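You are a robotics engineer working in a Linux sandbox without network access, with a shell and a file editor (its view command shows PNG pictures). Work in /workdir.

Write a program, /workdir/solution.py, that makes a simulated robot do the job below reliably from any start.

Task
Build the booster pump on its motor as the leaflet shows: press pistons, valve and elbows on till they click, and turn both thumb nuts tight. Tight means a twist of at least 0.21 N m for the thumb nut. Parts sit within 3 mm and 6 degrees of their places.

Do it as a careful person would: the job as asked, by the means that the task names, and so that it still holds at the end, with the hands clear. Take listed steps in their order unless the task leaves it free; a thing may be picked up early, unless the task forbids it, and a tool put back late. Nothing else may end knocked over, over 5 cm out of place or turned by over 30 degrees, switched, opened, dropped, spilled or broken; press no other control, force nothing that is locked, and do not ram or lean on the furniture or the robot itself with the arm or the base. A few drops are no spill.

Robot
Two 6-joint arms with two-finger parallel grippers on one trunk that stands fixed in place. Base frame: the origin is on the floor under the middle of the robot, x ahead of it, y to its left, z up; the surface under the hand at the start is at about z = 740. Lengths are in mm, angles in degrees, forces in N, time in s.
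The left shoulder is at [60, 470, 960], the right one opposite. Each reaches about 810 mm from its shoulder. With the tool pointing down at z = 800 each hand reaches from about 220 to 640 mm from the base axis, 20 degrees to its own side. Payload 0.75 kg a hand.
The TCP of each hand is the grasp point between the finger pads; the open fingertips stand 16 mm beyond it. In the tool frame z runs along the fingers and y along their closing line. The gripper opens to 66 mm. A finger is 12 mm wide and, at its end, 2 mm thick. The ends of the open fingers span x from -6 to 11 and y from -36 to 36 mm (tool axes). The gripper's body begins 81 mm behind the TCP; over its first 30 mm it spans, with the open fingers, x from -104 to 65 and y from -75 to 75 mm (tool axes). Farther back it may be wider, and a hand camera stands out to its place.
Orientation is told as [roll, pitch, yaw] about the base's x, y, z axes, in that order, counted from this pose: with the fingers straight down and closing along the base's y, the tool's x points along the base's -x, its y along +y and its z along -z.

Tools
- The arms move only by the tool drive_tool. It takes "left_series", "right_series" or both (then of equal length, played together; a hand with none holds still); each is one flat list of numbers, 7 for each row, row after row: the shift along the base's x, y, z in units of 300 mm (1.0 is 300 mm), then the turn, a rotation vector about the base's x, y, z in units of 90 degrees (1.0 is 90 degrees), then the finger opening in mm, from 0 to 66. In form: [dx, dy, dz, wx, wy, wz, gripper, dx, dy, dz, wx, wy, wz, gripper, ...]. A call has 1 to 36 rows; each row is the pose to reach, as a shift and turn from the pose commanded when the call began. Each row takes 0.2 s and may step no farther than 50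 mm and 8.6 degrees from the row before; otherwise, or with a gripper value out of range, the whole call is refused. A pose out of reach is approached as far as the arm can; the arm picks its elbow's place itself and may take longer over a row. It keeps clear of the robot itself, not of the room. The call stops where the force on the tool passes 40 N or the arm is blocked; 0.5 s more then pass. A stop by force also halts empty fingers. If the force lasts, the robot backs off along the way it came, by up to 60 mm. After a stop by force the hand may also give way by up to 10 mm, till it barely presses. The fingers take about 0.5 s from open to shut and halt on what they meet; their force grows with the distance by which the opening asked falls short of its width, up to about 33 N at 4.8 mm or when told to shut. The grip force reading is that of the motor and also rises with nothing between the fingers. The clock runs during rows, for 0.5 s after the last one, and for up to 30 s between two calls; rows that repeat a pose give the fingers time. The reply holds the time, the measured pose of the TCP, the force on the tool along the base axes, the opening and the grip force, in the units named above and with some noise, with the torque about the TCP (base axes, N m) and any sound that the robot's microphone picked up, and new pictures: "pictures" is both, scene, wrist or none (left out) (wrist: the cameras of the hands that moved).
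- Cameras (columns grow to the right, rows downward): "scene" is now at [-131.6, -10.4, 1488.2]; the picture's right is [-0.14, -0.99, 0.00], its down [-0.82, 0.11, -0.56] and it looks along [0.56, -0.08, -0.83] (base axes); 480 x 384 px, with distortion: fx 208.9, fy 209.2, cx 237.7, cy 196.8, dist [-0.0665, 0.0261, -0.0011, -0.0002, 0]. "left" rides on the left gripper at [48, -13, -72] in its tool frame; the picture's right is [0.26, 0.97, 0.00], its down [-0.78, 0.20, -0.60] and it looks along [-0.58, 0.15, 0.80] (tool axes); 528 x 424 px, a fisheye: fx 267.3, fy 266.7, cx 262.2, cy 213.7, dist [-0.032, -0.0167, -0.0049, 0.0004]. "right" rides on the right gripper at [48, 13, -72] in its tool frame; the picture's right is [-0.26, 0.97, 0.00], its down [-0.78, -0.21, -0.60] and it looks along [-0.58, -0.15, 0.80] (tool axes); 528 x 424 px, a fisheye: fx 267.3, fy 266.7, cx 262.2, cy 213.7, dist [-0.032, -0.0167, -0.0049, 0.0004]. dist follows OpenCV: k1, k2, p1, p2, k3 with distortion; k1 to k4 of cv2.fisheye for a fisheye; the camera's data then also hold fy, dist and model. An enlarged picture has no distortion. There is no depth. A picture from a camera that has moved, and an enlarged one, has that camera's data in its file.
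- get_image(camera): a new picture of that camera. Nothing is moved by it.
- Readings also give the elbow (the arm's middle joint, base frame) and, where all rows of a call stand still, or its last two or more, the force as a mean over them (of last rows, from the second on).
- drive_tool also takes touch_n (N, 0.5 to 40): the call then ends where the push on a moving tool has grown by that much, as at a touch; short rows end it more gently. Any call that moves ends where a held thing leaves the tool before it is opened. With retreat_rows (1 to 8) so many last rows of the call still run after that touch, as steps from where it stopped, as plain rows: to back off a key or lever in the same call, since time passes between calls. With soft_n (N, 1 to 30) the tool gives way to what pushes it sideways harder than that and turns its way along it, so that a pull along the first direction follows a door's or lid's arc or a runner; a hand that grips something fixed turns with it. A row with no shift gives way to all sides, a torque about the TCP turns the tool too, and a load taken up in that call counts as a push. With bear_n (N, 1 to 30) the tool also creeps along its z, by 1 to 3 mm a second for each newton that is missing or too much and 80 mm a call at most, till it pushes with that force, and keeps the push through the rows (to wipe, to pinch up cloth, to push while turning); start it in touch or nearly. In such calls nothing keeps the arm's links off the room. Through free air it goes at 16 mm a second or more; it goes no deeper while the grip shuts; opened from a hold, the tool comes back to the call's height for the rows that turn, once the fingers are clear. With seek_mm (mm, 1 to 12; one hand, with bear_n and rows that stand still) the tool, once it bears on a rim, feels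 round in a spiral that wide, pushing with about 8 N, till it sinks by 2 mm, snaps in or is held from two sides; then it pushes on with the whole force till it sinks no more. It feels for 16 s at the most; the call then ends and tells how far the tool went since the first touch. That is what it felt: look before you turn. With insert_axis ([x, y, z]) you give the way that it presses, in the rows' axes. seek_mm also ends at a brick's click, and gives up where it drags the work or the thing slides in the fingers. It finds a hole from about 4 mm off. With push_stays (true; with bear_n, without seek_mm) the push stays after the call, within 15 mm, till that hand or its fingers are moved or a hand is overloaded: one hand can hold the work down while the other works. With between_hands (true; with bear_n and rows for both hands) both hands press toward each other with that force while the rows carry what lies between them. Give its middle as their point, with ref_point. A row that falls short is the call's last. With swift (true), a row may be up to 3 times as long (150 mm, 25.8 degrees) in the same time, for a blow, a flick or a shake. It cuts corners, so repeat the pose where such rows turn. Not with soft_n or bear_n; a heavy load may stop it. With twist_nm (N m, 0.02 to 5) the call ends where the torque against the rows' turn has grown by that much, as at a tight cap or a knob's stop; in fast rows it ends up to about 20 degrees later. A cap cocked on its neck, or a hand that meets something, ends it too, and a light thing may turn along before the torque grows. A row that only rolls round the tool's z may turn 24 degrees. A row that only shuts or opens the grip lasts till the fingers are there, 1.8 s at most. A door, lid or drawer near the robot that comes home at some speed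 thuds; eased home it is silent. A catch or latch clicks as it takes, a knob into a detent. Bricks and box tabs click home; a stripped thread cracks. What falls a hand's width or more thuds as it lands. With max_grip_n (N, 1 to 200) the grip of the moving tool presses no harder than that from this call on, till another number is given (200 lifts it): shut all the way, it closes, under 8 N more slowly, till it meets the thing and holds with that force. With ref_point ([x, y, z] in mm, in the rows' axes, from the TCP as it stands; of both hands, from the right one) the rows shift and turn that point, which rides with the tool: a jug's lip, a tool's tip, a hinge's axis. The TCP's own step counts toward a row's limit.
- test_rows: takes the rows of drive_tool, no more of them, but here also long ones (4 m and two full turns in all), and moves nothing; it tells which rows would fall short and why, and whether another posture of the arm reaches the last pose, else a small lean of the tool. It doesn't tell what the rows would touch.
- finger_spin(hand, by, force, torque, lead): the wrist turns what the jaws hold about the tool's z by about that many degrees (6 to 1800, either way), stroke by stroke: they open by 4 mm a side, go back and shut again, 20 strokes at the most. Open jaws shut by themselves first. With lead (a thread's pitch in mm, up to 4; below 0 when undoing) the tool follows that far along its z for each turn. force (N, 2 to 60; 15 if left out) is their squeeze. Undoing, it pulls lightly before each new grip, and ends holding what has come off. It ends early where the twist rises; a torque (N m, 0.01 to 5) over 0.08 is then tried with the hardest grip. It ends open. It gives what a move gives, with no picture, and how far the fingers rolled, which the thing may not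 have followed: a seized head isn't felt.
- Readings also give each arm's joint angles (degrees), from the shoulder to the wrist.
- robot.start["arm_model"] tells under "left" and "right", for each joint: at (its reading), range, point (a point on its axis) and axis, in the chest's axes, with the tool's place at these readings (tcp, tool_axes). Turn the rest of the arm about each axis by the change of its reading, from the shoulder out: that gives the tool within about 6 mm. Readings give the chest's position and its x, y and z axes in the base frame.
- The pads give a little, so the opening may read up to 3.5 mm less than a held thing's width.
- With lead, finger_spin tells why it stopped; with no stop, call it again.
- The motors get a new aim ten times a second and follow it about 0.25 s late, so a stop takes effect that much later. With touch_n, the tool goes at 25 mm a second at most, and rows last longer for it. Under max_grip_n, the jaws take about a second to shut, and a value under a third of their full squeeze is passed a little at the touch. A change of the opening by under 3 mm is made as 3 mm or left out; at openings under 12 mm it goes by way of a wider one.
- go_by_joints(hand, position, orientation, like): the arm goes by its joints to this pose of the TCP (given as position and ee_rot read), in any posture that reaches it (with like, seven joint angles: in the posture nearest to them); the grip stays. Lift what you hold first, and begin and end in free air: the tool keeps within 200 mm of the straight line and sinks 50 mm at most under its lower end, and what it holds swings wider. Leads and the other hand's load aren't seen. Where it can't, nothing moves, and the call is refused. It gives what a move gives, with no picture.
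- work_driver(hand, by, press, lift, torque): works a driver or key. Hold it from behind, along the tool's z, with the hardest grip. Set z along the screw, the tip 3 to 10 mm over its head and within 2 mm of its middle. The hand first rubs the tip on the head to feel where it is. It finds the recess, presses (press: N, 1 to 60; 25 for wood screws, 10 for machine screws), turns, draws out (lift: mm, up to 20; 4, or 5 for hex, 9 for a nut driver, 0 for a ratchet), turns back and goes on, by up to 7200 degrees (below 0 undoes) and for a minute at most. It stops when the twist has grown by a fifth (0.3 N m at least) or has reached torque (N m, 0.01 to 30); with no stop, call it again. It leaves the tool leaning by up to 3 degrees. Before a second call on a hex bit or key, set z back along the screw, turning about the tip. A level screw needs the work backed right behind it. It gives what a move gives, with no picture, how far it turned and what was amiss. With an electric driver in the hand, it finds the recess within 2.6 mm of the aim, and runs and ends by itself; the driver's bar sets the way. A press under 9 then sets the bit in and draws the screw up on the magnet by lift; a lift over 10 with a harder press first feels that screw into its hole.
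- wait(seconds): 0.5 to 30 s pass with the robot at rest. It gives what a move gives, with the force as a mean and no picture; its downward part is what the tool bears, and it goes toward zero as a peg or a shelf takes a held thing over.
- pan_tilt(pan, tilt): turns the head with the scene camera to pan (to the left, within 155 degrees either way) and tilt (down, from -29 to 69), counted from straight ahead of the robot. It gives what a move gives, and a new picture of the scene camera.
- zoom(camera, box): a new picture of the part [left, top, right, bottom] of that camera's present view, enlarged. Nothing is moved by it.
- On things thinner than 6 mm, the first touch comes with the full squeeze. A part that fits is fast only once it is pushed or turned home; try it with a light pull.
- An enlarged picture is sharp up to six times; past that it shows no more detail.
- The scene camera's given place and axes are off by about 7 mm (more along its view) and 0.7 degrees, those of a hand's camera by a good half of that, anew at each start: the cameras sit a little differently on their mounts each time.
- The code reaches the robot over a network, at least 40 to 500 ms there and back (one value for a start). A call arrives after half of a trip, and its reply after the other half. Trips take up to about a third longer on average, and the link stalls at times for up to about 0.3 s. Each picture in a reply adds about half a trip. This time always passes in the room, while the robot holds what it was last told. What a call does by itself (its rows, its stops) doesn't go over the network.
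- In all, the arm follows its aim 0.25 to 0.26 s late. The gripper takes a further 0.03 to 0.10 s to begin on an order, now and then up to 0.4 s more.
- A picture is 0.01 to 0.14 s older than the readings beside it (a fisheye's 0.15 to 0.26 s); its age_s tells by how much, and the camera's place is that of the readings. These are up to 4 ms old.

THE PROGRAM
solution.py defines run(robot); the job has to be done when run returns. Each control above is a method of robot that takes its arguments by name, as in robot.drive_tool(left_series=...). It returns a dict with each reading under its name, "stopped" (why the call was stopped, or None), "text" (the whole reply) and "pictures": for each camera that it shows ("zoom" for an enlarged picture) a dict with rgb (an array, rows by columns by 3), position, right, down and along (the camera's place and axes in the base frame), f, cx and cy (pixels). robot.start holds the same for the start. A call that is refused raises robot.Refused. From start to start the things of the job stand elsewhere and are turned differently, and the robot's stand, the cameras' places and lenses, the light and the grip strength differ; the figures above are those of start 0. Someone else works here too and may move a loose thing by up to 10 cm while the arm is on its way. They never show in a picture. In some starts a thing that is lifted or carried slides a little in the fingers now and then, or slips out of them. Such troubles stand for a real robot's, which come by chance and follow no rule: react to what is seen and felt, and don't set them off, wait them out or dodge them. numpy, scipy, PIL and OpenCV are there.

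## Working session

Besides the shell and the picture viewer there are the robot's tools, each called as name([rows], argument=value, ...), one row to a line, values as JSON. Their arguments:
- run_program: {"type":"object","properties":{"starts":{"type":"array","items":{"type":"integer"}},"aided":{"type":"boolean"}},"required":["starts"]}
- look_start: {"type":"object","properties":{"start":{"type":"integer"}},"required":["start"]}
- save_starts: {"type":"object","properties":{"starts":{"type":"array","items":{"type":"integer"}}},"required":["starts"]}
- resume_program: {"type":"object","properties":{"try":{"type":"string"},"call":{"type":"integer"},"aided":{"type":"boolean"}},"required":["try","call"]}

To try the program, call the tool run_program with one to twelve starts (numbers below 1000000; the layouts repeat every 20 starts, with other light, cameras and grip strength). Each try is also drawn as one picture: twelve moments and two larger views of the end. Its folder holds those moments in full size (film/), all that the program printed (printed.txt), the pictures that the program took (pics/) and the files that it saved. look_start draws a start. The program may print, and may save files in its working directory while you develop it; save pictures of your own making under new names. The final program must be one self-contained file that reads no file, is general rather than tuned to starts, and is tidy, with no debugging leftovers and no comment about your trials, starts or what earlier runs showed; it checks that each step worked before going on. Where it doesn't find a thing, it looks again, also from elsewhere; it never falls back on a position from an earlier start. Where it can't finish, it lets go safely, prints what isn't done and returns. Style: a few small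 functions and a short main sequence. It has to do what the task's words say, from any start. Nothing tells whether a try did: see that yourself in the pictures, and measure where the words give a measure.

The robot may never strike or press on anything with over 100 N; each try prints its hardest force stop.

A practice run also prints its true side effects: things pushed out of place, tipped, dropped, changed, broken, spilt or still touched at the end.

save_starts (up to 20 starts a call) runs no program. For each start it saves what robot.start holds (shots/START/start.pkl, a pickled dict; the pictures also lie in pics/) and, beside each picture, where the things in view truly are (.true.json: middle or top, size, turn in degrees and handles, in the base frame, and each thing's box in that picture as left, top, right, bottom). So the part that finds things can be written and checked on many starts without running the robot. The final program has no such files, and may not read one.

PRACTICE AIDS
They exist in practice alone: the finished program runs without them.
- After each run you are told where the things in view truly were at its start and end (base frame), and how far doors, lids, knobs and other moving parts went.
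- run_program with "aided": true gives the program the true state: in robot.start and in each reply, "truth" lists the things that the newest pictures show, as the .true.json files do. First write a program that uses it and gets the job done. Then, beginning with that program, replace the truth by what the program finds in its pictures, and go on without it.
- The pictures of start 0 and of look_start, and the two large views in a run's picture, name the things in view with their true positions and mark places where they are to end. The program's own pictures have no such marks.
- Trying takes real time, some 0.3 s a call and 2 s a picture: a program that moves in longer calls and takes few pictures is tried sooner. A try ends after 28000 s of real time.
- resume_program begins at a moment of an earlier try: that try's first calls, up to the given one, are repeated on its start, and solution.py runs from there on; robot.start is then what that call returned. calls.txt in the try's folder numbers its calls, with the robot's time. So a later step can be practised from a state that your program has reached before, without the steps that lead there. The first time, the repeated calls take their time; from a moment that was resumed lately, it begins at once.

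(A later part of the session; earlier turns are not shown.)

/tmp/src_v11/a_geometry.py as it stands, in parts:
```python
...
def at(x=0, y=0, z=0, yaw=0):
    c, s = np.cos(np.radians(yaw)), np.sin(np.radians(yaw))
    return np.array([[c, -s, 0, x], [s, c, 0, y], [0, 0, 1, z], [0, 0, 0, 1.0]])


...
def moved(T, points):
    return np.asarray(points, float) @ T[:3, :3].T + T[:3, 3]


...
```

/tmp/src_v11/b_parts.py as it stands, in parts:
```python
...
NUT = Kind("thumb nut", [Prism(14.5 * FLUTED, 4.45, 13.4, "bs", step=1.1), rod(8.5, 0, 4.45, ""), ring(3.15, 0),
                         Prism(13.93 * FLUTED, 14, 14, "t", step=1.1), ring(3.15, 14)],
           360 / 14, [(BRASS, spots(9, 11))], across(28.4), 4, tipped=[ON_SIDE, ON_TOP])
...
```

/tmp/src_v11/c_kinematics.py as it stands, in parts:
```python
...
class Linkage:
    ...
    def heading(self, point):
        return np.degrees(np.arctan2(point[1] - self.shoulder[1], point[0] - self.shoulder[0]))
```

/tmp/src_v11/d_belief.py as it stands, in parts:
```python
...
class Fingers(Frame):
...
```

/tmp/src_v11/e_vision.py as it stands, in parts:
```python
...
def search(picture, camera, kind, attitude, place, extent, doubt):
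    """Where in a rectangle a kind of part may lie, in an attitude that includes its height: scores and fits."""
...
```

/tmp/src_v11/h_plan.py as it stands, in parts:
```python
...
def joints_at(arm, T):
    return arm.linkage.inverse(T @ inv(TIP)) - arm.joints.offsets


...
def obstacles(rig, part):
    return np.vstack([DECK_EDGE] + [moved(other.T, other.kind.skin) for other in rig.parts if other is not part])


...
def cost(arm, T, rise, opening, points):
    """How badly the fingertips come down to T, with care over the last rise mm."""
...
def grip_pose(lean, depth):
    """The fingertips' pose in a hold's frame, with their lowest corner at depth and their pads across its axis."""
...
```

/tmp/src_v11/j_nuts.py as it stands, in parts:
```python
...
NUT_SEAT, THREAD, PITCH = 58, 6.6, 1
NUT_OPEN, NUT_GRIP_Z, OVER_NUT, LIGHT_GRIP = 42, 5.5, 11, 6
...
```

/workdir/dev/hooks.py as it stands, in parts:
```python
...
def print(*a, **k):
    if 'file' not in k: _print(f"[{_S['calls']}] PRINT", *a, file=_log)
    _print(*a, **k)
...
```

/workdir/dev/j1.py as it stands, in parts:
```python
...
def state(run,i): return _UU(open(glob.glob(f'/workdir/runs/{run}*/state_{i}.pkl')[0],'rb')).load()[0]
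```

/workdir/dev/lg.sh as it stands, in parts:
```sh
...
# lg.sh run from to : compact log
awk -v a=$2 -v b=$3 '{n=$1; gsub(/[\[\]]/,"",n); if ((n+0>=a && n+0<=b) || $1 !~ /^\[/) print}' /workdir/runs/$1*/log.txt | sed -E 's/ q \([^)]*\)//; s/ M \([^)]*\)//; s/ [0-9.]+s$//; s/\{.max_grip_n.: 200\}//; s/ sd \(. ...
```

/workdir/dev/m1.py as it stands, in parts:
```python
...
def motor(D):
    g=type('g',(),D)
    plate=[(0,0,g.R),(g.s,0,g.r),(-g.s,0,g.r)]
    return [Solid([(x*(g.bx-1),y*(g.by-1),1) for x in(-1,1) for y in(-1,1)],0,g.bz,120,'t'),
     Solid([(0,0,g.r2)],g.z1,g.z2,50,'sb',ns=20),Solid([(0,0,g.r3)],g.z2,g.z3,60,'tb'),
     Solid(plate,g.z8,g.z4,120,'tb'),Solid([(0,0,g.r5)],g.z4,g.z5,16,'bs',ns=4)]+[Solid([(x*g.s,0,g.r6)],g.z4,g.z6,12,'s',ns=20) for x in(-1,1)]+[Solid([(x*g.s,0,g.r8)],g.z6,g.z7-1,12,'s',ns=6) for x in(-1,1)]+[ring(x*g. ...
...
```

```bash
cd /workdir; awk '{n=$1; gsub(/[\[\]]/,"",n); if (n+0>=1255 && n+0<=1345) print}' runs/045_start169/log.txt | sed -E 's/ [0-9.]+s$//; s/\{.max_grip_n.: 200\}//; s/ sd \(.*//' | cut -c1-190
```

```text
[1255] R t1569 n1 Fingers to (463.9 -2.5 924.6) err (-1.3 -0.6 -3.9) rot (-0.4 0.3 0.3) F (2.6 2.8 -0.9) M -0.01 g 41.8 q (40 50 37 29 79 -58) 
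[1256] R t1570 n1 Fingers to (463.9 -2.5 924.6) err (1.0 0.9 4.4) rot (0.6 -0.6 0.0) F (5.3 4.5 0.0) M 0.04 g 41.8 q (40 49 37 29 78 -58) 
[1257] R t1571 n1 Fingers to (463.9 -2.5 924.6) err (-1.6 -1.6 -1.5) rot (-0.4 0.2 0.2) F (1.1 0.8 1.1) M -0.05 g 41.8 q (40 50 37 29 79 -58) 
[1258] R t1572 n2 tips (461.1 -5.4 922.9) F (-4.6 -4.3 -0.5) M -0.01 g 26.0 q (40 49 37 29 79 -58) 
[1259] R t1573 n1 tips (462.8 -3.7 923.4) F (1.1 -2.1 3.5) M 0.07 g 26.0 q (40 48 40 29 76 -52) 
[1260] R t1574 n1 tips (462.7 -4.2 923.5) F (0.7 -2.5 3.3) M 0.08 g 26.0 q (41 45 46 27 71 -45) 
[1261] R t1575 n1 tips (462.5 -4.0 923.4) F (-1.5 -2.2 1.6) M 0.06 g 26.0 q (42 43 50 25 67 -38) 
[1262] R t1576 n1 tips (462.5 -4.0 923.5) F (-1.5 -1.8 2.0) M 0.03 g 26.0 q (43 41 53 22 63 -30) 
[1263] R t1576 n1 tips (462.7 -4.2 923.6) F (-0.8 -2.9 1.4) M 0.04 g 26.0 q (44 39 56 19 60 -21) 
[1264] R t1577 n1 tips (463.1 -3.8 923.6) F (-1.0 -3.2 2.3) M 0.04 g 26.0 q (45 39 57 15 58 -12) 
[1265] R t1578 n1 tips (463.1 -3.9 923.8) F (-2.9 -2.9 2.1) M 0.08 g 26.0 q (46 38 58 11 57 -3) 
[1266] R t1579 n1 tips (463.1 -4.1 923.8) F (-2.3 -2.7 2.6) M 0.05 g 26.0 q (48 38 59 7 57 7) 
[1267] R t1580 n1 tips (462.4 -4.6 923.7) F (-6.1 -6.7 0.0) M 0.03 g 26.0 q (49 38 59 2 57 16) 
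[1268] R t1580 n1 tips (462.6 -4.5 924.0) F (-6.4 -7.0 -0.3) M 0.02 g 26.0 q (50 39 57 -1 59 26) 
[1269] R t1581 n1 tips (462.8 -4.9 923.9) F (-6.6 -8.0 0.3) M 0.01 g 26.0 q (51 40 55 -5 62 34) 
[1270] R t1582 n1 tips (463.0 -5.0 924.1) F (-6.0 -7.6 -0.3) M 0.03 g 26.0 q (52 41 52 -8 65 43) 
[1271] R t1583 n1 tips (463.1 -4.8 924.3) F (-4.5 -7.2 -0.3) M 0.04 g 26.0 q (53 44 48 -10 69 50) 
[1272] R t1584 n1 tips (463.3 -4.7 924.4) F (-5.6 -8.4 -0.9) M 0.06 g 26.0 q (54 46 44 -13 73 58) 
[1273] R t1584 n1 tips (463.4 -4.7 924.4) F (-3.8 -5.4 -1.3) M 0.06 g 26.0 q (54 49 38 -14 79 63) 
[1273] FIRM False 0.06
[1274] R t1586 n2 tips (465.6 -4.4 933.8) F (-3.2 -5.8 -1.5) M -0.01 g 41.8 q (54 49 36 -15 79 63) 
[1275] R t1587 n2 Fingers to (465.6 -4.4 944.8) err (0.6 0.1 9.6) rot (0.1 -0.8 -0.1) F (-4.4 -6.9 -1.6) M 0.02 g 41.8 q (55 50 32 -15 83 62) 
[1276] R t1590 n15 tips (463.2 -2.5 933.3) F (-6.8 -4.9 -1.0) M -0.04 g 41.8 q (40 52 31 30 83 -56) 
[1277]   fit p1277 right thumb nut     ok  sh 0.94 me 0.92 n 135 d (0.3 0.3 0.8 -0.0 -0.1 -12.0)
[1277]   fit p1277 right pump head     BAD sh 0.33 me 0.32 n 179 d (0.6 -0.3 0.0 -0.0 -0.0 1.2)
[1277] nut (42.3 -0.4 65.0) (8.6) motor (433.7 -33.1 852.0 -0.0 -0.1 43.8)
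[1278] R t1592 n1 Fingers to (463.9 -2.4 935.6) err (0.2 1.1 0.7) rot (0.4 1.3 0.1) F (-6.5 -5.0 -2.1) M -0.01 g 41.8 q (40 52 30 30 84 -57) 
[1279] R t1593 n2 Fingers to (463.9 -2.4 926.6) err (0.7 -0.9 -9.5) rot (-0.8 0.7 -0.1) F (7.8 6.8 1.2) M -0.02 g 41.8 q (40 51 35 29 80 -58) 
[1280] R t1593 n1 Fingers to (463.9 -2.4 924.6) err (-0.6 -1.1 -1.6) rot (-0.3 0.3 0.3) F (0.5 0.8 -1.6) M -0.05 g 41.8 q (40 50 36 29 80 -58) 
[1281] R t1597 n2 tips (461.7 -0.7 929.6) F (3.9 3.9 1.0) M -0.02 g 0.0 q (40 50 35 30 80 -58) {'max_grip_n': 6}
[1282] R t1598 n4 tips (464.6 0.6 927.3) F (5.1 4.5 2.6) M 0.07 g 0.0 q (43 40 54 21 61 -28) 
[1283] R t1600 n4 tips (466.6 -0.8 927.7) F (0.5 0.3 0.2) M 0.0 g 0.0 q (48 38 59 4 56 12) 
[1284] R t1601 n3 tips (466.8 -3.4 927.5) F (-2.8 -4.6 0.8) M 0.05 g 0.0 q (52 40 54 -8 62 41) 
[1285] R t1602 n3 tips (467.9 -3.7 927.8) F (-3.6 -5.9 2.3) M 0.04 g 0.0 q (54 48 40 -15 76 64) 
[1286] R t1608 n2 tips (468.1 -4.3 927.9) F (-0.4 0.0 8.4) M 0.01 g 3.1 q (54 49 39 -16 77 64) 
[1287] R t1609 n2 Fingers to (468.1 -4.3 938.9) err (-0.3 1.4 9.9) rot (0.4 -1.0 -0.0) F (-0.9 -1.6 -0.1) M -0.01 g 41.8 q (55 48 36 -16 79 64) 
[1288] R t1613 n15 tips (462.6 -3.4 930.5) F (-5.0 -3.8 -0.5) M 0.01 g 41.8 q (40 52 31 30 84 -56) 
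[1289]   fit p1289 right thumb nut     ok  sh 0.96 me 0.90 n 136 d (-0.1 0.1 -3.2 -0.0 -0.1 -0.1)
[1289]   fit p1289 right pump head     ok  sh 0.77 me 0.61 n 186 d (1.2 -0.3 2.3 -0.0 0.0 2.1)
[1289] nut (42.2 -0.4 61.5) (6.7) motor (434.4 -33.4 852.0 -0.0 -0.1 45.6)
[1290] R t1614 n1 Fingers to (463.7 -1.7 932.2) err (2.4 2.4 14.2) rot (1.2 0.3 0.3) F (-4.9 -4.8 0.3) M -0.03 g 41.8 q (40 52 29 30 84 -57) 
[1291] R t1615 n1 Fingers to (463.7 -1.7 932.2) err (-2.8 -3.5 -18.4) rot (-1.5 3.0 0.3) F (5.3 4.8 0.1) M 0.02 g 41.8 q (40 53 32 30 83 -57) 
[1292] R t1616 n1 Fingers to (463.7 -1.7 932.2) err (1.3 1.4 2.9) rot (0.5 1.3 -0.0) F (-0.4 -0.6 -2.0) M -0.01 g 41.8 q (40 52 30 30 83 -57) 
[1293] R t1617 n2 Fingers to (463.7 -1.7 923.2) err (-0.5 -0.6 -3.0) rot (0.1 -0.0 0.7) F (7.5 5.9 -0.2) M 0.0 g 41.8 q (40 50 37 30 78 -59) 
[1294] R t1619 n2 tips (461.4 -2.6 921.9) F (5.8 4.6 0.4) M 0.01 g 28.4 q (41 50 37 29 79 -59) {'max_grip_n': 6}
[1295] R t1622 n7 tips (465.2 -1.4 921.4) F (6.1 7.2 0.2) M 0.07 g 26.6 q (47 38 59 8 56 2) 
[1296] STOPPED stopped in row 7 (right hand): the held thing left the tool; the commanded pose is now the measured one
[1296] TEXT stopped in row 7 (right hand): the held thing left the tool; the commanded pose is now the measured one
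[1296] R t1625 n7 tips (465.8 -5.1 927.9) F (2.1 5.5 3.7) M 0.0 g 0.0 q (54 49 38 -15 78 64) 
[1297] R t1626 n2 tips (467.1 -5.8 927.9) F (1.5 2.6 -0.7) M 0.02 g 41.6 q (54 49 38 -15 78 64) 
[1298] R t1627 n2 Fingers to (467.1 -5.8 938.9) err (0.1 -0.2 12.0) rot (0.4 -0.2 -0.5) F (-4.9 -6.4 -1.9) M 0.05 g 41.6 q (54 49 33 -15 82 62) 
[1299] R t1630 n15 tips (464.7 -1.4 932.9) F (-4.3 -4.5 -1.0) M 0.0 g 41.6 q (40 55 26 30 86 -55) 
[1300]   fit p1300 right thumb nut     BAD sh 0.20 me 0.15 n 135 d (2.9 0.4 0.2 -0.0 -0.0 1.7)
[1302]   fit p1302 right thumb nut     BAD sh 0.30 me 0.25 n 136 d (3.1 1.7 1.0 0.0 -0.0 10.9)
[1303]   fit p1303 right thumb nut     ok  sh 0.96 me 0.93 n 135 d (1.0 0.7 1.7 0.1 -0.1 11.1)
[1303]   fit p1303 right pump head     ok  sh 0.73 me 0.66 n 188 d (-0.6 -0.5 2.0 0.1 0.1 -0.9)
[1303] nut (42.2 -0.4 61.0) (17.8) motor (435.5 -32.9 852.1 -0.1 -0.1 45.6)
[1304] R t1632 n1 Fingers to (464.8 -1.2 931.7) err (-0.3 -0.3 -6.5) rot (-0.9 3.0 0.0) F (2.9 3.0 1.1) M 0.06 g 41.6 q (40 56 23 30 88 -55) 
[1305] R t1633 n1 Fingers to (464.8 -1.2 931.7) err (1.0 0.9 15.5) rot (0.5 1.4 0.4) F (-5.0 -3.4 -0.7) M -0.04 g 41.6 q (40 55 22 30 89 -55) 
[1306] R t1634 n1 Fingers to (464.8 -1.2 931.7) err (0.2 -1.5 -18.3) rot (-1.9 3.2 0.5) F (4.6 4.2 0.9) M 0.02 g 41.6 q (40 58 23 30 88 -56) 
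[1307] R t1635 n1 Fingers to (464.8 -1.2 931.7) err (0.0 -0.1 -2.4) rot (-0.9 2.9 -0.3) F (-1.2 0.3 -1.4) M -0.02 g 41.6 q (40 56 23 30 88 -54) 
[1308] R t1636 n2 Fingers to (464.8 -1.2 922.7) err (-4.5 -5.4 -2.2) rot (-0.4 -0.0 0.8) F (7.2 6.3 0.7) M 0.01 g 41.6 q (40 48 40 29 78 -60) 
[1309] R t1637 n1 Fingers to (464.8 -1.2 920.7) err (3.0 1.8 17.7) rot (2.0 -2.5 0.2) F (-0.2 0.5 1.2) M 0.03 g 41.6 q (40 48 38 29 76 -59) 
[1310] R t1637 n1 Fingers to (464.8 -1.2 920.7) err (-4.1 -2.9 -3.1) rot (0.1 -0.3 -0.0) F (-0.6 -1.6 0.1) M 0.0 g 41.6 q (40 48 41 29 76 -59) 
[1311] R t1638 n1 Fingers to (464.8 -1.2 920.7) err (0.5 0.0 4.0) rot (1.0 -1.7 -0.3) F (-3.7 -3.4 -0.3) M 0.04 g 41.6 q (40 48 41 29 75 -59) 
[1312] R t1641 n2 tips (459.6 4.5 924.6) F (-7.8 -3.0 -0.1) M -0.04 g 26.4 q (41 48 41 29 75 -59) {'max_grip_n': 6}
[1313] R t1643 n7 tips (467.5 2.0 916.7) F (7.1 7.5 2.7) M 0.02 g 26.8 q (47 40 57 10 57 1) 
[1314] R t1645 n7 tips (468.4 -4.5 917.4) F (-3.5 -6.1 0.6) M 0.01 g 26.6 q (54 50 37 -14 78 63) 
[1315] R t1646 n2 tips (466.2 -1.4 917.2) F (1.2 2.3 1.6) M 0.0 g 41.6 q (54 51 37 -14 78 63) 
[1316] R t1647 n2 Fingers to (466.2 -1.4 928.2) err (0.4 -0.0 -4.8) rot (-0.4 0.1 -0.2) F (-5.0 -7.1 -0.9) M 0.02 g 41.6 q (54 52 34 -14 80 63) 
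[1317] R t1651 n14 tips (465.4 1.5 933.0) F (-5.4 -5.6 -0.5) M -0.04 g 41.6 q (40 55 26 30 86 -54) 
[1318]   fit p1318 right thumb nut     BAD sh 0.23 me 0.20 n 135 d (2.3 0.7 0.4 -0.0 0.0 -6.9)
[1319]   fit p1319 right thumb nut     BAD sh 0.21 me 0.18 n 135 d (-1.7 -3.3 -0.8 -0.0 0.0 -5.7)
[1320]   fit p1320 right thumb nut     BAD sh 0.67 me 0.36 n 135 d (1.1 1.7 6.3 0.0 -0.1 -8.1)
[1320] PRINT Trouble: the thumb nut is not where it was.
[1320] -- stand_back
[1320] -- let_go
[1321] R t1653 n2 tips (464.5 1.2 931.5) F (-5.9 -4.1 -1.3) M -0.01 g 51.7 q (40 56 24 30 87 -54) 
[1322] KEY right hand out of reach, approached as far as the arm can row 1 (row 1: the arm is stretched; short by 5.0 mm and 1.0 degrees)
[1322] R t1654 n4 Fingers to (464.5 1.2 961.5) err (0.9 1.2 -25.3) rot (0.0 0.1 -0.2) F (-5.0 -5.0 -0.7) M -0.04 g 51.7 q (40 58 18 30 90 -53) 
[1322] PRINT Trouble: the right arm was stopped.
[1323] R t1655 n2 Fingers to (465.5 2.4 948.5) err (2.3 -0.0 -11.8) rot (0.3 -1.2 0.9) F (1.5 1.5 -1.7) M -0.03 g 51.7 q (40 57 19 30 89 -55) 
[1324] STOPPED stopped in row 2 (right hand): the force on the tool passed its limit at 40 N (the readings are from after the stop); the commanded pose is now the measured one
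[1324] R t1656 n2 Fingers to (467.8 2.3 948.5) err (-11.6 -10.2 -36.9) rot (-4.1 4.3 0.3) F (7.2 5.1 0.8) M 0.02 g 51.5 q (40 59 21 30 92 -54) 
[1324] PRINT Trouble: the right arm was stopped.
[1324] -- let_go
[1325] R t1657 n2 tips (461.9 -12.3 922.0) F (-2.1 -2.6 -1.8) M -0.03 g 60.7 q (39 58 20 30 92 -53) 
[1326] R t1658 n4 Fingers to (461.9 -12.3 952.0) err (-7.7 -7.3 2.1) rot (-0.8 0.1 0.1) F (-3.1 -2.2 -1.8) M 0.01 g 61.4 q (40 58 14 30 99 -50) 
[1327] R t1664 n23 Fingers to (380.0 -470.0 990.0) err (9.2 1.3 25.4) rot (-1.8 -1.5 0.4) F (2.9 0.0 0.0) M 0.02 g 66.0 q (-0 -13 110 6 70 4) 
[1327] -- tighten
[1328] L t1668 n19 Fingers to (314.9 98.7 1027.5) err (6.0 5.4 -1.5) rot (0.5 -0.3 0.9) F (-0.9 1.2 -0.5) M 0.02 g 65.6 q (56 -6 110 -8 40 3) 
[1329]   fit p1329 left  motor         ok  sh 0.88 me 0.88 n 365 d (-1.7 -2.5 -0.1 0.0 0.1 -1.1)
[1330] L t1675 n19 Fingers to (380.0 470.0 990.0) err (1.4 -7.8 1.2) rot (-0.7 -0.3 -1.2) F (2.7 -0.7 -0.1) M -0.02 g 65.6 q (1 -13 115 -3 68 -3) 
[1331] R t1680 n24 Fingers to (463.3 -2.7 948.5) err (9.7 -3.9 -8.0) rot (1.7 1.0 -2.9) F (-4.9 -4.7 -0.9) M -0.01 g 42.0 q (35 48 41 43 77 -70) 
[1332] R t1681 n3 Fingers to (463.3 -2.7 943.2) err (-0.1 -0.6 0.6) rot (0.4 0.3 0.4) F (-5.6 -3.9 -1.5) M -0.03 g 42.0 q (37 49 38 41 79 -70) 
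[1333]   fit p1333 right thumb nut     ok  sh 0.96 me 0.90 n 131 d (-2.1 -0.3 -2.7 -0.0 0.1 -8.7)
[1333]   fit p1333 right pump head     ok  sh 0.82 me 0.80 n 215 d (0.2 -0.0 -0.2 0.1 0.0 0.8)
[1333] nut (42.2 -0.4 60.0) (8.6) motor (433.1 -36.0 852.0 -0.0 -0.1 44.9)
[1334] R t1682 n1 Fingers to (462.1 -3.4 931.4) err (1.5 0.5 4.4) rot (-0.6 0.6 0.3) F (-0.2 -0.9 0.4) M -0.03 g 42.0 q (37 50 38 41 80 -70) 
[1335] R t1683 n1 Fingers to (462.1 -3.4 931.4) err (-1.1 -0.8 -4.0) rot (-1.3 1.5 0.5) F (-2.1 -1.1 0.3) M -0.03 g 42.0 q (37 50 38 41 80 -70) 
[1336] R t1684 n1 Fingers to (462.1 -3.4 931.4) err (0.5 -0.1 -4.9) rot (-1.3 1.5 -0.2) F (3.5 2.7 -0.7) M 0.02 g 42.0 q (37 50 38 41 79 -70) 
[1337] R t1685 n1 Fingers to (462.1 -3.4 931.4) err (-1.4 -0.9 -2.5) rot (-1.3 1.6 0.3) F (-2.1 -0.4 -2.3) M -0.04 g 42.0 q (37 50 38 41 80 -70) 
[1338] R t1686 n2 Fingers to (462.1 -3.4 922.4) err (1.3 1.1 -3.6) rot (0.1 0.1 -0.2) F (7.5 5.8 0.0) M 0.03 g 42.0 q (37 49 43 41 75 -72) 
[1339] R t1687 n1 Fingers to (462.1 -3.4 920.4) err (-1.8 -0.4 -1.8) rot (-0.3 0.6 0.4) F (4.4 2.9 -1.0) M -0.02 g 42.0 q (37 49 43 41 76 -73) 
[1340] R t1688 n1 Fingers to (462.1 -3.4 920.4) err (-0.5 0.1 -1.3) rot (-0.1 0.3 0.3) F (3.1 2.7 -0.4) M 0.11 g 42.0 q (37 49 43 41 76 -73) 
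[1341] R t1690 n2 tips (460.6 -2.6 923.9) F (-2.1 -0.4 0.2) M -0.11 g 28.6 q (37 48 44 41 75 -73) {'max_grip_n': 6}
[1342] R t1692 n4 tips (462.4 -0.3 924.0) F (4.0 4.5 0.1) M 0.08 g 26.4 q (41 35 67 32 49 -44) 
[1343] R t1694 n4 tips (464.6 -0.8 924.3) F (3.0 5.1 0.1) M 0.01 g 26.4 q (48 32 73 4 38 6) 
[1344] R t1696 n4 tips (463.4 -4.0 925.9) F (-2.0 -3.2 0.2) M 0.01 g 26.4 q (55 36 65 -20 52 52) 
[1345] R t1698 n4 tips (463.7 -4.1 926.0) F (-1.7 -3.4 0.6) M 0.08 g 26.4 q (58 51 38 -27 80 76) 
```

```bash
cd /workdir; awk '{n=$1; gsub(/[\[\]]/,"",n); if (n+0>=805 && n+0<=835) print}' runs/045_start162/log.txt | sed -E 's/ [0-9.]+s$//; s/\{.max_grip_n.: 200\}//; s/ sd \(.*//' | cut -c1-190; grep -E "nut \(|==== step" runs/045_start163/log.txt | cut -c1-120 | awk 'NR%3==0'
```

```text
[805] R t1340 n4 tips (490.0 -65.8 914.5) F (2.3 1.1 2.7) M 0.02 g 26.5 q (43 34 68 1 57 -12) 
[806] R t1343 n4 tips (489.1 -66.6 915.6) F (-4.0 -4.1 0.1) M 0.07 g 26.5 q (48 36 64 -15 63 29) 
[807] R t1344 n3 tips (488.8 -66.4 915.4) F (-3.7 -4.8 -0.8) M 0.06 g 26.8 q (51 42 54 -22 74 53) 
[808] R t1346 n3 tips (488.8 -66.1 916.1) F (-4.2 -5.7 -1.4) M 0.08 g 26.8 q (52 52 35 -25 91 72) 
[809] R t1347 n2 tips (490.7 -66.7 919.0) F (-0.9 -0.8 -0.5) M 0.01 g 41.6 q (52 52 35 -26 91 72) 
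[810] R t1348 n2 Fingers to (490.7 -66.7 930.0) err (0.5 0.6 -5.4) rot (-1.7 1.9 -0.3) F (2.1 1.9 0.4) M -0.05 g 41.6 q (52 60 18 -26 102 68) 
[811] R t1353 n19 tips (492.6 -63.2 938.4) F (-5.7 -3.5 -1.0) M -0.04 g 41.6 q (36 47 39 21 87 -77) 
[812]   fit p812 right thumb nut     ok  sh 0.98 me 0.97 n 136 d (-0.1 -0.1 1.0 -0.0 0.1 -4.8)
[812]   fit p812 right pump head     ok  sh 0.79 me 0.79 n 129 d (0.1 -0.0 0.3 -0.1 -0.0 -0.1)
[812] nut (42.2 -0.3 63.8) (13.9) motor (447.6 -64.2 850.9 -0.1 -0.4 -1.5)
[813] R t1355 n1 Fingers to (488.7 -63.7 933.5) err (0.1 -1.0 -0.7) rot (-1.1 -0.4 -0.3) F (-2.9 -3.4 -0.6) M -0.02 g 41.6 q (36 48 39 21 89 -77) 
[814] R t1357 n2 Fingers to (488.7 -63.7 924.5) err (1.1 2.1 6.0) rot (0.5 -0.7 0.3) F (3.7 1.5 1.0) M 0.04 g 41.6 q (36 48 40 22 87 -79) 
[815] R t1358 n1 Fingers to (488.7 -63.7 922.5) err (0.0 -0.4 -0.4) rot (-0.2 0.2 -0.2) F (-1.3 -0.3 0.3) M -0.04 g 41.6 q (36 48 41 22 87 -79) 
[816] R t1360 n2 tips (489.8 -66.3 917.8) F (-3.3 -2.0 0.5) M -0.03 g 26.5 q (36 48 41 22 86 -79) {'max_grip_n': 6}
[817] R t1362 n6 tips (490.3 -66.0 916.0) F (3.2 1.5 2.9) M 0.03 g 26.8 q (41 35 66 9 61 -32) 
[818] R t1364 n6 tips (489.3 -67.1 916.8) F (-1.4 -2.9 -2.8) M 0.04 g 26.8 q (48 36 64 -15 63 28) 
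[819] R t1366 n6 tips (489.1 -66.4 917.3) F (-4.6 -6.4 -3.7) M 0.07 g 26.8 q (52 53 33 -25 93 71) 
[820] R t1368 n2 tips (489.9 -66.5 918.0) F (1.5 1.7 0.5) M -0.03 g 41.9 q (52 53 32 -26 93 72) 
[821] KEY right hand out of reach, approached as far as the arm can row 2 (row 2: the arm is stretched; short by 5.0 mm and 0.0 degrees)
[821] R t1369 n2 Fingers to (489.9 -66.5 929.0) err (-1.7 -0.5 -7.2) rot (-1.9 2.0 -0.5) F (-2.3 -2.2 -0.3) M -0.01 g 41.9 q (52 61 16 -26 104 67) 
[821] PRINT Trouble: the right arm was stopped.
[821] -- stand_back
[821] -- let_go
[822] R t1370 n2 tips (488.4 -67.3 921.7) F (-1.5 -1.9 0.4) M 0.01 g 52.0 q (52 62 15 -26 104 67) 
[823] R t1372 n4 Fingers to (488.4 -67.3 951.7) err (-5.4 -7.4 -2.6) rot (-0.2 0.3 0.2) F (-0.4 -2.2 0.9) M 0.09 g 52.0 q (52 60 13 -26 108 65) 
[824] R t1378 n23 Fingers to (380.0 -470.0 990.0) err (5.5 -0.4 4.7) rot (0.6 0.8 -0.1) F (3.0 0.6 0.1) M -0.01 g 65.8 q (0 -11 112 -1 71 -3) 
[824] -- tighten
[825] L t1383 n21 Fingers to (328.0 72.6 1020.8) err (-4.3 0.5 -6.9) rot (0.3 0.6 -0.5) F (-1.8 2.2 -0.8) M 0.0 g 66.0 q (58 -0 104 -4 40 5) 
[826]   fit p826 left  motor         ok  sh 0.75 me 0.74 n 379 d (-0.4 -0.7 0.6 -0.0 -0.0 -0.2)
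[827] L t1390 n21 Fingers to (380.0 470.0 990.0) err (2.5 1.9 6.2) rot (0.7 -0.6 0.6) F (2.5 -1.1 0.3) M 0.03 g 66.0 q (1 -13 113 -3 70 3) 
[828] R t1396 n22 Fingers to (488.7 -63.9 948.1) err (-1.2 -0.3 -5.4) rot (-1.6 1.2 -0.9) F (-5.8 -4.2 -1.4) M -0.03 g 41.9 q (36 50 33 22 93 -75) 
[829] R t1397 n2 Fingers to (488.7 -63.9 944.2) err (-0.3 1.0 -8.7) rot (-0.4 0.7 0.5) F (5.8 3.9 -0.3) M 0.0 g 41.9 q (36 50 36 22 91 -78) 
[830]   fit p830 right thumb nut     ok  sh 0.99 me 0.98 n 136 d (0.1 -0.2 0.7 -0.0 0.1 -7.1)
[830]   fit p830 right pump head     ok  sh 0.77 me 0.76 n 134 d (0.1 0.0 0.3 -0.1 -0.0 -0.1)
[830] nut (42.2 -0.3 63.4) (7.0) motor (447.5 -64.2 850.9 -0.1 -0.4 -1.6)
[831] R t1400 n2 Fingers to (488.7 -63.9 924.2) err (-0.6 -0.9 1.1) rot (-0.1 0.1 -0.1) F (7.5 5.3 0.4) M 0.02 g 41.9 q (36 48 41 22 87 -79) 
[832] R t1401 n1 Fingers to (488.7 -63.9 922.2) err (-0.7 -1.1 -3.1) rot (-0.1 0.1 -0.2) F (4.7 2.9 0.3) M 0.02 g 41.9 q (36 48 43 22 85 -79) 
[833] R t1402 n1 Fingers to (488.7 -63.9 922.2) err (-0.4 -1.1 -1.9) rot (-0.0 -0.1 -0.3) F (2.5 2.0 -0.9) M -0.02 g 41.9 q (36 47 43 22 85 -79) 
[834] R t1405 n2 tips (489.2 -64.0 923.7) F (6.5 4.6 0.1) M 0.06 g 26.5 q (36 47 43 22 85 -80) {'max_grip_n': 6}
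[835] R t1407 n6 tips (490.6 -64.2 923.0) F (2.3 2.5 -0.2) M 0.02 g 26.8 q (40 35 65 12 61 -34) 
[29] ==== step 0 cam bearing t79
[164] ==== step 3 diaphragm t241
[287] ==== step 6 piston t382
[429] ==== step 9 outlet valve t532
[555] ==== step 12 thumb nut t668
[613] nut (-42.6 0.5 64.4) (14.4) motor (456.8 27.5 851.2 -0.2 -0.1 167.3)
[646] nut (-42.6 0.5 63.7) (2.3) motor (457.3 27.2 851.2 -0.2 -0.1 167.4)
[674] nut (-42.6 0.4 63.0) (14.6) motor (457.2 27.1 851.3 -0.2 -0.1 167.5)
[701] nut (-42.6 0.4 62.2) (1.2) motor (457.2 27.4 851.3 -0.2 -0.1 167.6)
[729] nut (-42.6 0.4 61.4) (14.6) motor (457.2 27.5 851.3 -0.2 -0.1 167.6)
[754] nut (-42.6 0.4 60.8) (2.3) motor (457.4 27.7 851.3 -0.2 -0.1 167.9)
[784] nut (-42.6 0.4 59.9) (13.8) motor (457.5 27.3 851.3 -0.2 -0.1 167.8)
[816] nut (-42.6 0.4 59.4) (3.0) motor (457.4 28.0 851.3 -0.2 -0.1 166.7)
[860]       thumb nut (-42.6 0.4 59.0 -0.1 -0.1 -33.1)
[904] nut (41.2 0.2 64.7) (25.2) motor (447.3 21.1 851.3 -0.2 -0.1 159.8)
[950] nut (41.1 0.3 63.4) (11.5) motor (447.1 21.2 851.3 -0.2 -0.1 160.1)
[984] nut (41.1 0.3 61.9) (11.4) motor (446.9 21.1 851.3 -0.2 -0.1 160.4)
[1017] nut (41.1 0.3 60.5) (11.3) motor (446.8 21.0 851.3 -0.2 -0.1 160.3)
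[1055] nut (41.1 0.3 59.0) (12.9) motor (446.8 20.9 851.4 -0.2 -0.1 160.3)
[1083]       thumb nut (41.1 0.3 58.9 -0.0 0.0 -11.5)
[1126]       thumb nut (41.1 0.3 58.9 -0.0 0.0 -11.4)
[1166]       thumb nut (41.3 0.2 59.0 -0.0 0.0 -11.2)
```

```bash
cd /workdir; cat dev/j1.py | head -40; cat > /tmp/q1.py <<'E'
import re,glob
for d in sorted(glob.glob('/workdir/runs/04[45]_start*')):
    step=None; el={}; big={}; n={}
    for l in open(d+'/log.txt'):
        m=re.search(r'==== step (\d+)',l)
        if m: step=int(m[1]); on=False
        if '-- tighten' in l: on=True
        if step in (12,13) and on:
            if re.search(r'\] nut \(',l): n[step]=n.get(step,0)+1
            m=re.search(r'q \(([^)]*)\)',l)
            if m and n.get(step):
                el.setdefault(step,[]).append(float(m[1].split()[2]))
                e=re.search(r'n1 Fingers.*err \(([^)]*)\)',l)
                if e and abs(float(e[1].split()[2]))>9: big[step]=big.get(step,0)+1
    print(d[-12:], *[f'| strokes {n.get(s)} min elbow {min(el[s]):.0f} big {big.get(s,0)}' for s in el])
E
timeout 60 python3 /tmp/q1.py
```

```text
from lib import *
def load(run):
    f=open(glob.glob(f'/workdir/runs/{run}*/replies.pkl')[0],'rb');L=[]
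    while 1:
        try: L.append(pickle.load(f))
        except EOFError: return L
def rp(o,s): return pose(Rotation.from_euler('xyz',o[s+'_ee_rot'],degrees=True).as_matrix(),o[s+'_position'])@DOWN
def series(run,side):
    L=load(run);lk=Linkage([60,470 if side=='left' else -470,960]);out=[]
    C=rp(L[0][2],side);C[:3,:3]=DOWN[:3,:3]
    for i,(n,kw,o) in enumerate(L):
        if side+'_position' not in o: continue
        rows=kw.get(side+'_series');path=[]
        if rows:
            for r in np.reshape(rows,(-1,7)):
                path.append(pose(Rotation.from_rotvec(r[3:6]*90,degrees=True).as_matrix()@C[:3,:3],C[:3,3]+r[:3]*300))
            C=path[-1]
        q=lk.inverse(rp(o,side));J=lk.jacobian(q);R=lk.forward(q)[:3,:3]
        tau=np.degrees((R@J[:3]).T@o[side+'_ft_force'])/1000+(R@J[3:]).T@o[side+'_torque']
        out.append(dict(i=i,t=o['clock'],q=q,c=lk.inverse(C),n=len(path),tau=tau,name=n))
    return out
if __name__=='__main__':
    S=series('009',sys.argv[1])
    for a,b in zip(S,S[1:]):
        if int(sys.argv[2])<=b['i']<=int(sys.argv[3]):
            print(b['i'],f"{b['t']-a['t']:.1f} n{b['n']}",' | '.join(f"{b['c'][j]-a['c'][j]:5.2f} {b['q'][j]-a['q'][j]:5.2f} {b['c'][j]-b['q'][j]:5.2f} {b['tau'][j]:5.1f}" for j in (0,1,2,4)))
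def zoompic(L,i):
    p=L[i][2]['pictures']['zoom'];return Picture(cv2.imdecode(p['rgb'],1),p['f'],p['cx'],p['cy'])
class _UU(pickle.Unpickler):
    def find_class(s,m,n): return globals()[n] if n in globals() and m not in('numpy','collections') and not m.startswith('numpy') else super().find_class(m,n)
    def persistent_load(s,i):
        if i=='robot': return None
        if i[0]=='C': return globals()[i[1:]]
        k=next(k for k in KINDS if k.name==i[1:]);return k if i[0]=='K' else k.solids
def loadfits(run):
    f=open(glob.glob(f'/workdir/runs/{run}*/fits.pkl')[0],'rb');L=[]
    while 1:
        try: L.append(_UU(f).load())
        except EOFError: return L
def state(run,i): return _UU(open(glob.glob(f'/workdir/runs/{run}*/state_{i}.pkl')[0],'rb')).load()[0]
044_start144 | strokes 18 min elbow 36 big 0 | strokes 28 min elbow 33 big 0
044_start145 | strokes 25 min elbow 39 big 0 | strokes 25 min elbow 35 big 0
044_start147
044_start150 | strokes 11 min elbow 40 big 0 | strokes 22 min elbow 13 big 0
044_start152 | strokes 18 min elbow 37 big 0 | strokes 24 min elbow 40 big 0
044_start156
044_start157 | strokes 10 min elbow 29 big 0 | strokes 18 min elbow 17 big 0
044_start159 | strokes 11 min elbow 35 big 0 | strokes 17 min elbow 18 big 0
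045_start160 | strokes 21 min elbow 34 big 0 | strokes 10 min elbow 47 big 0
045_start161 | strokes 26 min elbow 31 big 0 | strokes 9 min elbow 45 big 0
045_start162 | strokes 10 min elbow 45 big 0 | strokes 17 min elbow 13 big 0
045_start163 | strokes 25 min elbow 34 big 0 | strokes 14 min elbow 28 big 0
045_start166 | strokes 26 min elbow 34 big 0 | strokes 25 min elbow 37 big 0
045_start168 | strokes 10 min elbow 44 big 0 | strokes 9 min elbow 61 big 0
045_start169 | strokes 9 min elbow 49 big 0 | strokes 27 min elbow 14 big 10
045_start171 | strokes 10 min elbow 58 big 0 | strokes 17 min elbow 32 big 0
045_start173 | strokes 9 min elbow 46 big 0 | strokes 17 min elbow 36 big 0
045_start174 | strokes 20 min elbow 31 big 0 | strokes 10 min elbow 39 big 0
```

```bash
cd /workdir; cat dev/py; cat dev/lib.py | head -20; cat > /tmp/q2.py <<'E'
from j1 import *
import lib, sys, gc
def sweep2(rig, arm, nut, lean):
    grip, points, low = grip_pose(lean, NUT_GRIP_Z), obstacles(rig, nut), moved(rig.motor.T, [*nut.local[:2, 3], NUT_SEAT])
    headings = arm.linkage.heading(low) + np.arange(150, -151, -7.5)
    out=[]
    for h in headings:
        T = at(*low, h) @ grip
        e=joints_at(arm, at(z=THREAD + OVER_NUT) @ T)[2]
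        out.append(e if e>38 and cost(arm, T, THREAD, NUT_OPEN, points) < 9 else 0)
    return np.array(out)
for run in sys.argv[1:]:
    rig=state(run,14); s=run[-3:]
    for nut in [p for p in rig.parts if p.kind is NUT]:
        sw=[(arm.side[0],lean,sweep2(rig,arm,nut,lean)) for arm in rig.arms for lean in np.arange(0,56,5)]
        s+=' |'
        for lim in (38,44,48):
            c=[]
            for a,lean,e in sw:
                n=max([len(list(r)) for f,r in itertools.groupby(e>lim) if f],default=0)
                c.append((lean/3.5-min(n,28)-99*(n>8),a,lean,n))
            _,a,lean,n=min(c); s+=f' {a}{lean}/{n}'
    print(s,flush=True); del rig; gc.collect()
E
(timeout 100 dev/py /tmp/q2.py 044_start144 044_start145 044_start150 044_start152 044_start157 044_start159 043_start135 043_start138 043_start131 > /tmp/a.txt 2>&1 &) ; timeout 100 dev/py /tmp/q2.py 045_start160 045_start161 045_start162 045_start163 045_start166 045_start168 045_start169 045_start171 045_start173 045_start174; cat /tmp/a.txt
```

```text
#!/bin/bash
cd /workdir/dev && PYTHONPATH=/workdir/dev:$PYTHONPATH python3 "$@"
import glob,pickle,json,sys,time,os
from PIL import Image
for _f in sorted(glob.glob('/workdir/src/*.py')): exec(compile(open(_f).read(),_f,'exec'))
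np.set_printoptions(precision=2,suppress=True,linewidth=200)
def loadpic(f):
    f=f.rsplit('.',1)[0];p=json.load(open(f+'.json'));p['rgb']=np.array(Image.open(f+'.png').convert('RGB'));return p
def overlay(im,pic,solids,T,others=(),sc=1):
    P,t=pic.outline(solids,T,others)
    if not len(P): return
    uv,n=pic.project(P,t,T);close=max(1,.2*pic.f/T[2,3]);d,g=pic.nearest_edges(uv,n,2*close)
    for u,ok in zip(uv,(g>0)&(abs(d)<close)): cv2.circle(im,tuple((((u+.5)*sc-.5)*16).astype(int).tolist()),14,(0,255,0) if ok else (255,0,0),-1,cv2.LINE_AA,4)
def canvas(pic,sc=1): return cv2.resize(pic.image.clip(0,255).astype(np.uint8),None,fx=sc,fy=sc,interpolation=cv2.INTER_CUBIC)
def save(name,ims,cols):
    h=max(i.shape[0] for i in ims);w=max(i.shape[1] for i in ims);M=np.zeros((h*((len(ims)+cols-1)//cols),w*cols,3),np.uint8)
    for k,i in enumerate(ims): M[k//cols*h:k//cols*h+i.shape[0],k%cols*w:k%cols*w+i.shape[1]]=i
    cv2.imwrite(name,M[...,::-1])
KINDS=[MOTOR,BEARING,WOBBLE,HOUSING,DIAPHRAGM,PISTON,VALVE_PLATE,VALVE,GASKET,HEAD,NUT,ELBOW]
def truths(n): return json.load(open(f'/workdir/shots/{n%20}/pics/000_scene.true.json'))['things']
160 | r25/17 r30/17 r35/17 | l0/41 l0/41 l0/41
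161 | l35/17 r30/15 r35/15 | l0/41 l0/41 l0/41
162 | r0/41 r0/41 r0/41 | r25/19 r25/17 r30/17
163 | l35/15 l40/15 l35/13 | l5/25 l10/21 l20/21
166 | r30/13 r40/15 r45/15 | r35/15 r40/15 r35/13
168 | r0/41 r0/41 r0/41 | r0/41 r0/41 r0/41
169 | r0/41 r0/41 r0/41 | r35/17 r40/17 r35/15
171 | r0/41 r0/41 r0/41 | r15/21 r25/21 r25/19
173 | r0/41 r0/41 r0/41 | r15/19 r25/19 r20/17
174 | r25/19 r25/17 r30/17 | l0/41 l5/25 l15/23
144 | r10/21 r20/21 r20/19 | r30/15 r35/15 r40/15
145 | r35/15 r40/15 r35/13 | l40/15 l35/13 l40/13
150 | r0/41 r0/41 r5/25 | r35/17 r40/17 r35/15
152 | r15/21 r20/21 r20/19 | r35/13 r40/13 r45/13
157 | r0/41 r10/23 r15/21 | r30/19 r35/19 r30/17
159 | r5/25 r10/21 r20/21 | r25/19 r30/19 r25/17
135 | r25/15 r30/15 r40/17 | r45/9 l0/0 l0/0
138 | r0/41 r0/41 r0/41 | r15/21 r25/21 r25/19
131 | r0/41 r0/41 r0/41 | r15/21 r25/21 r25/19
```

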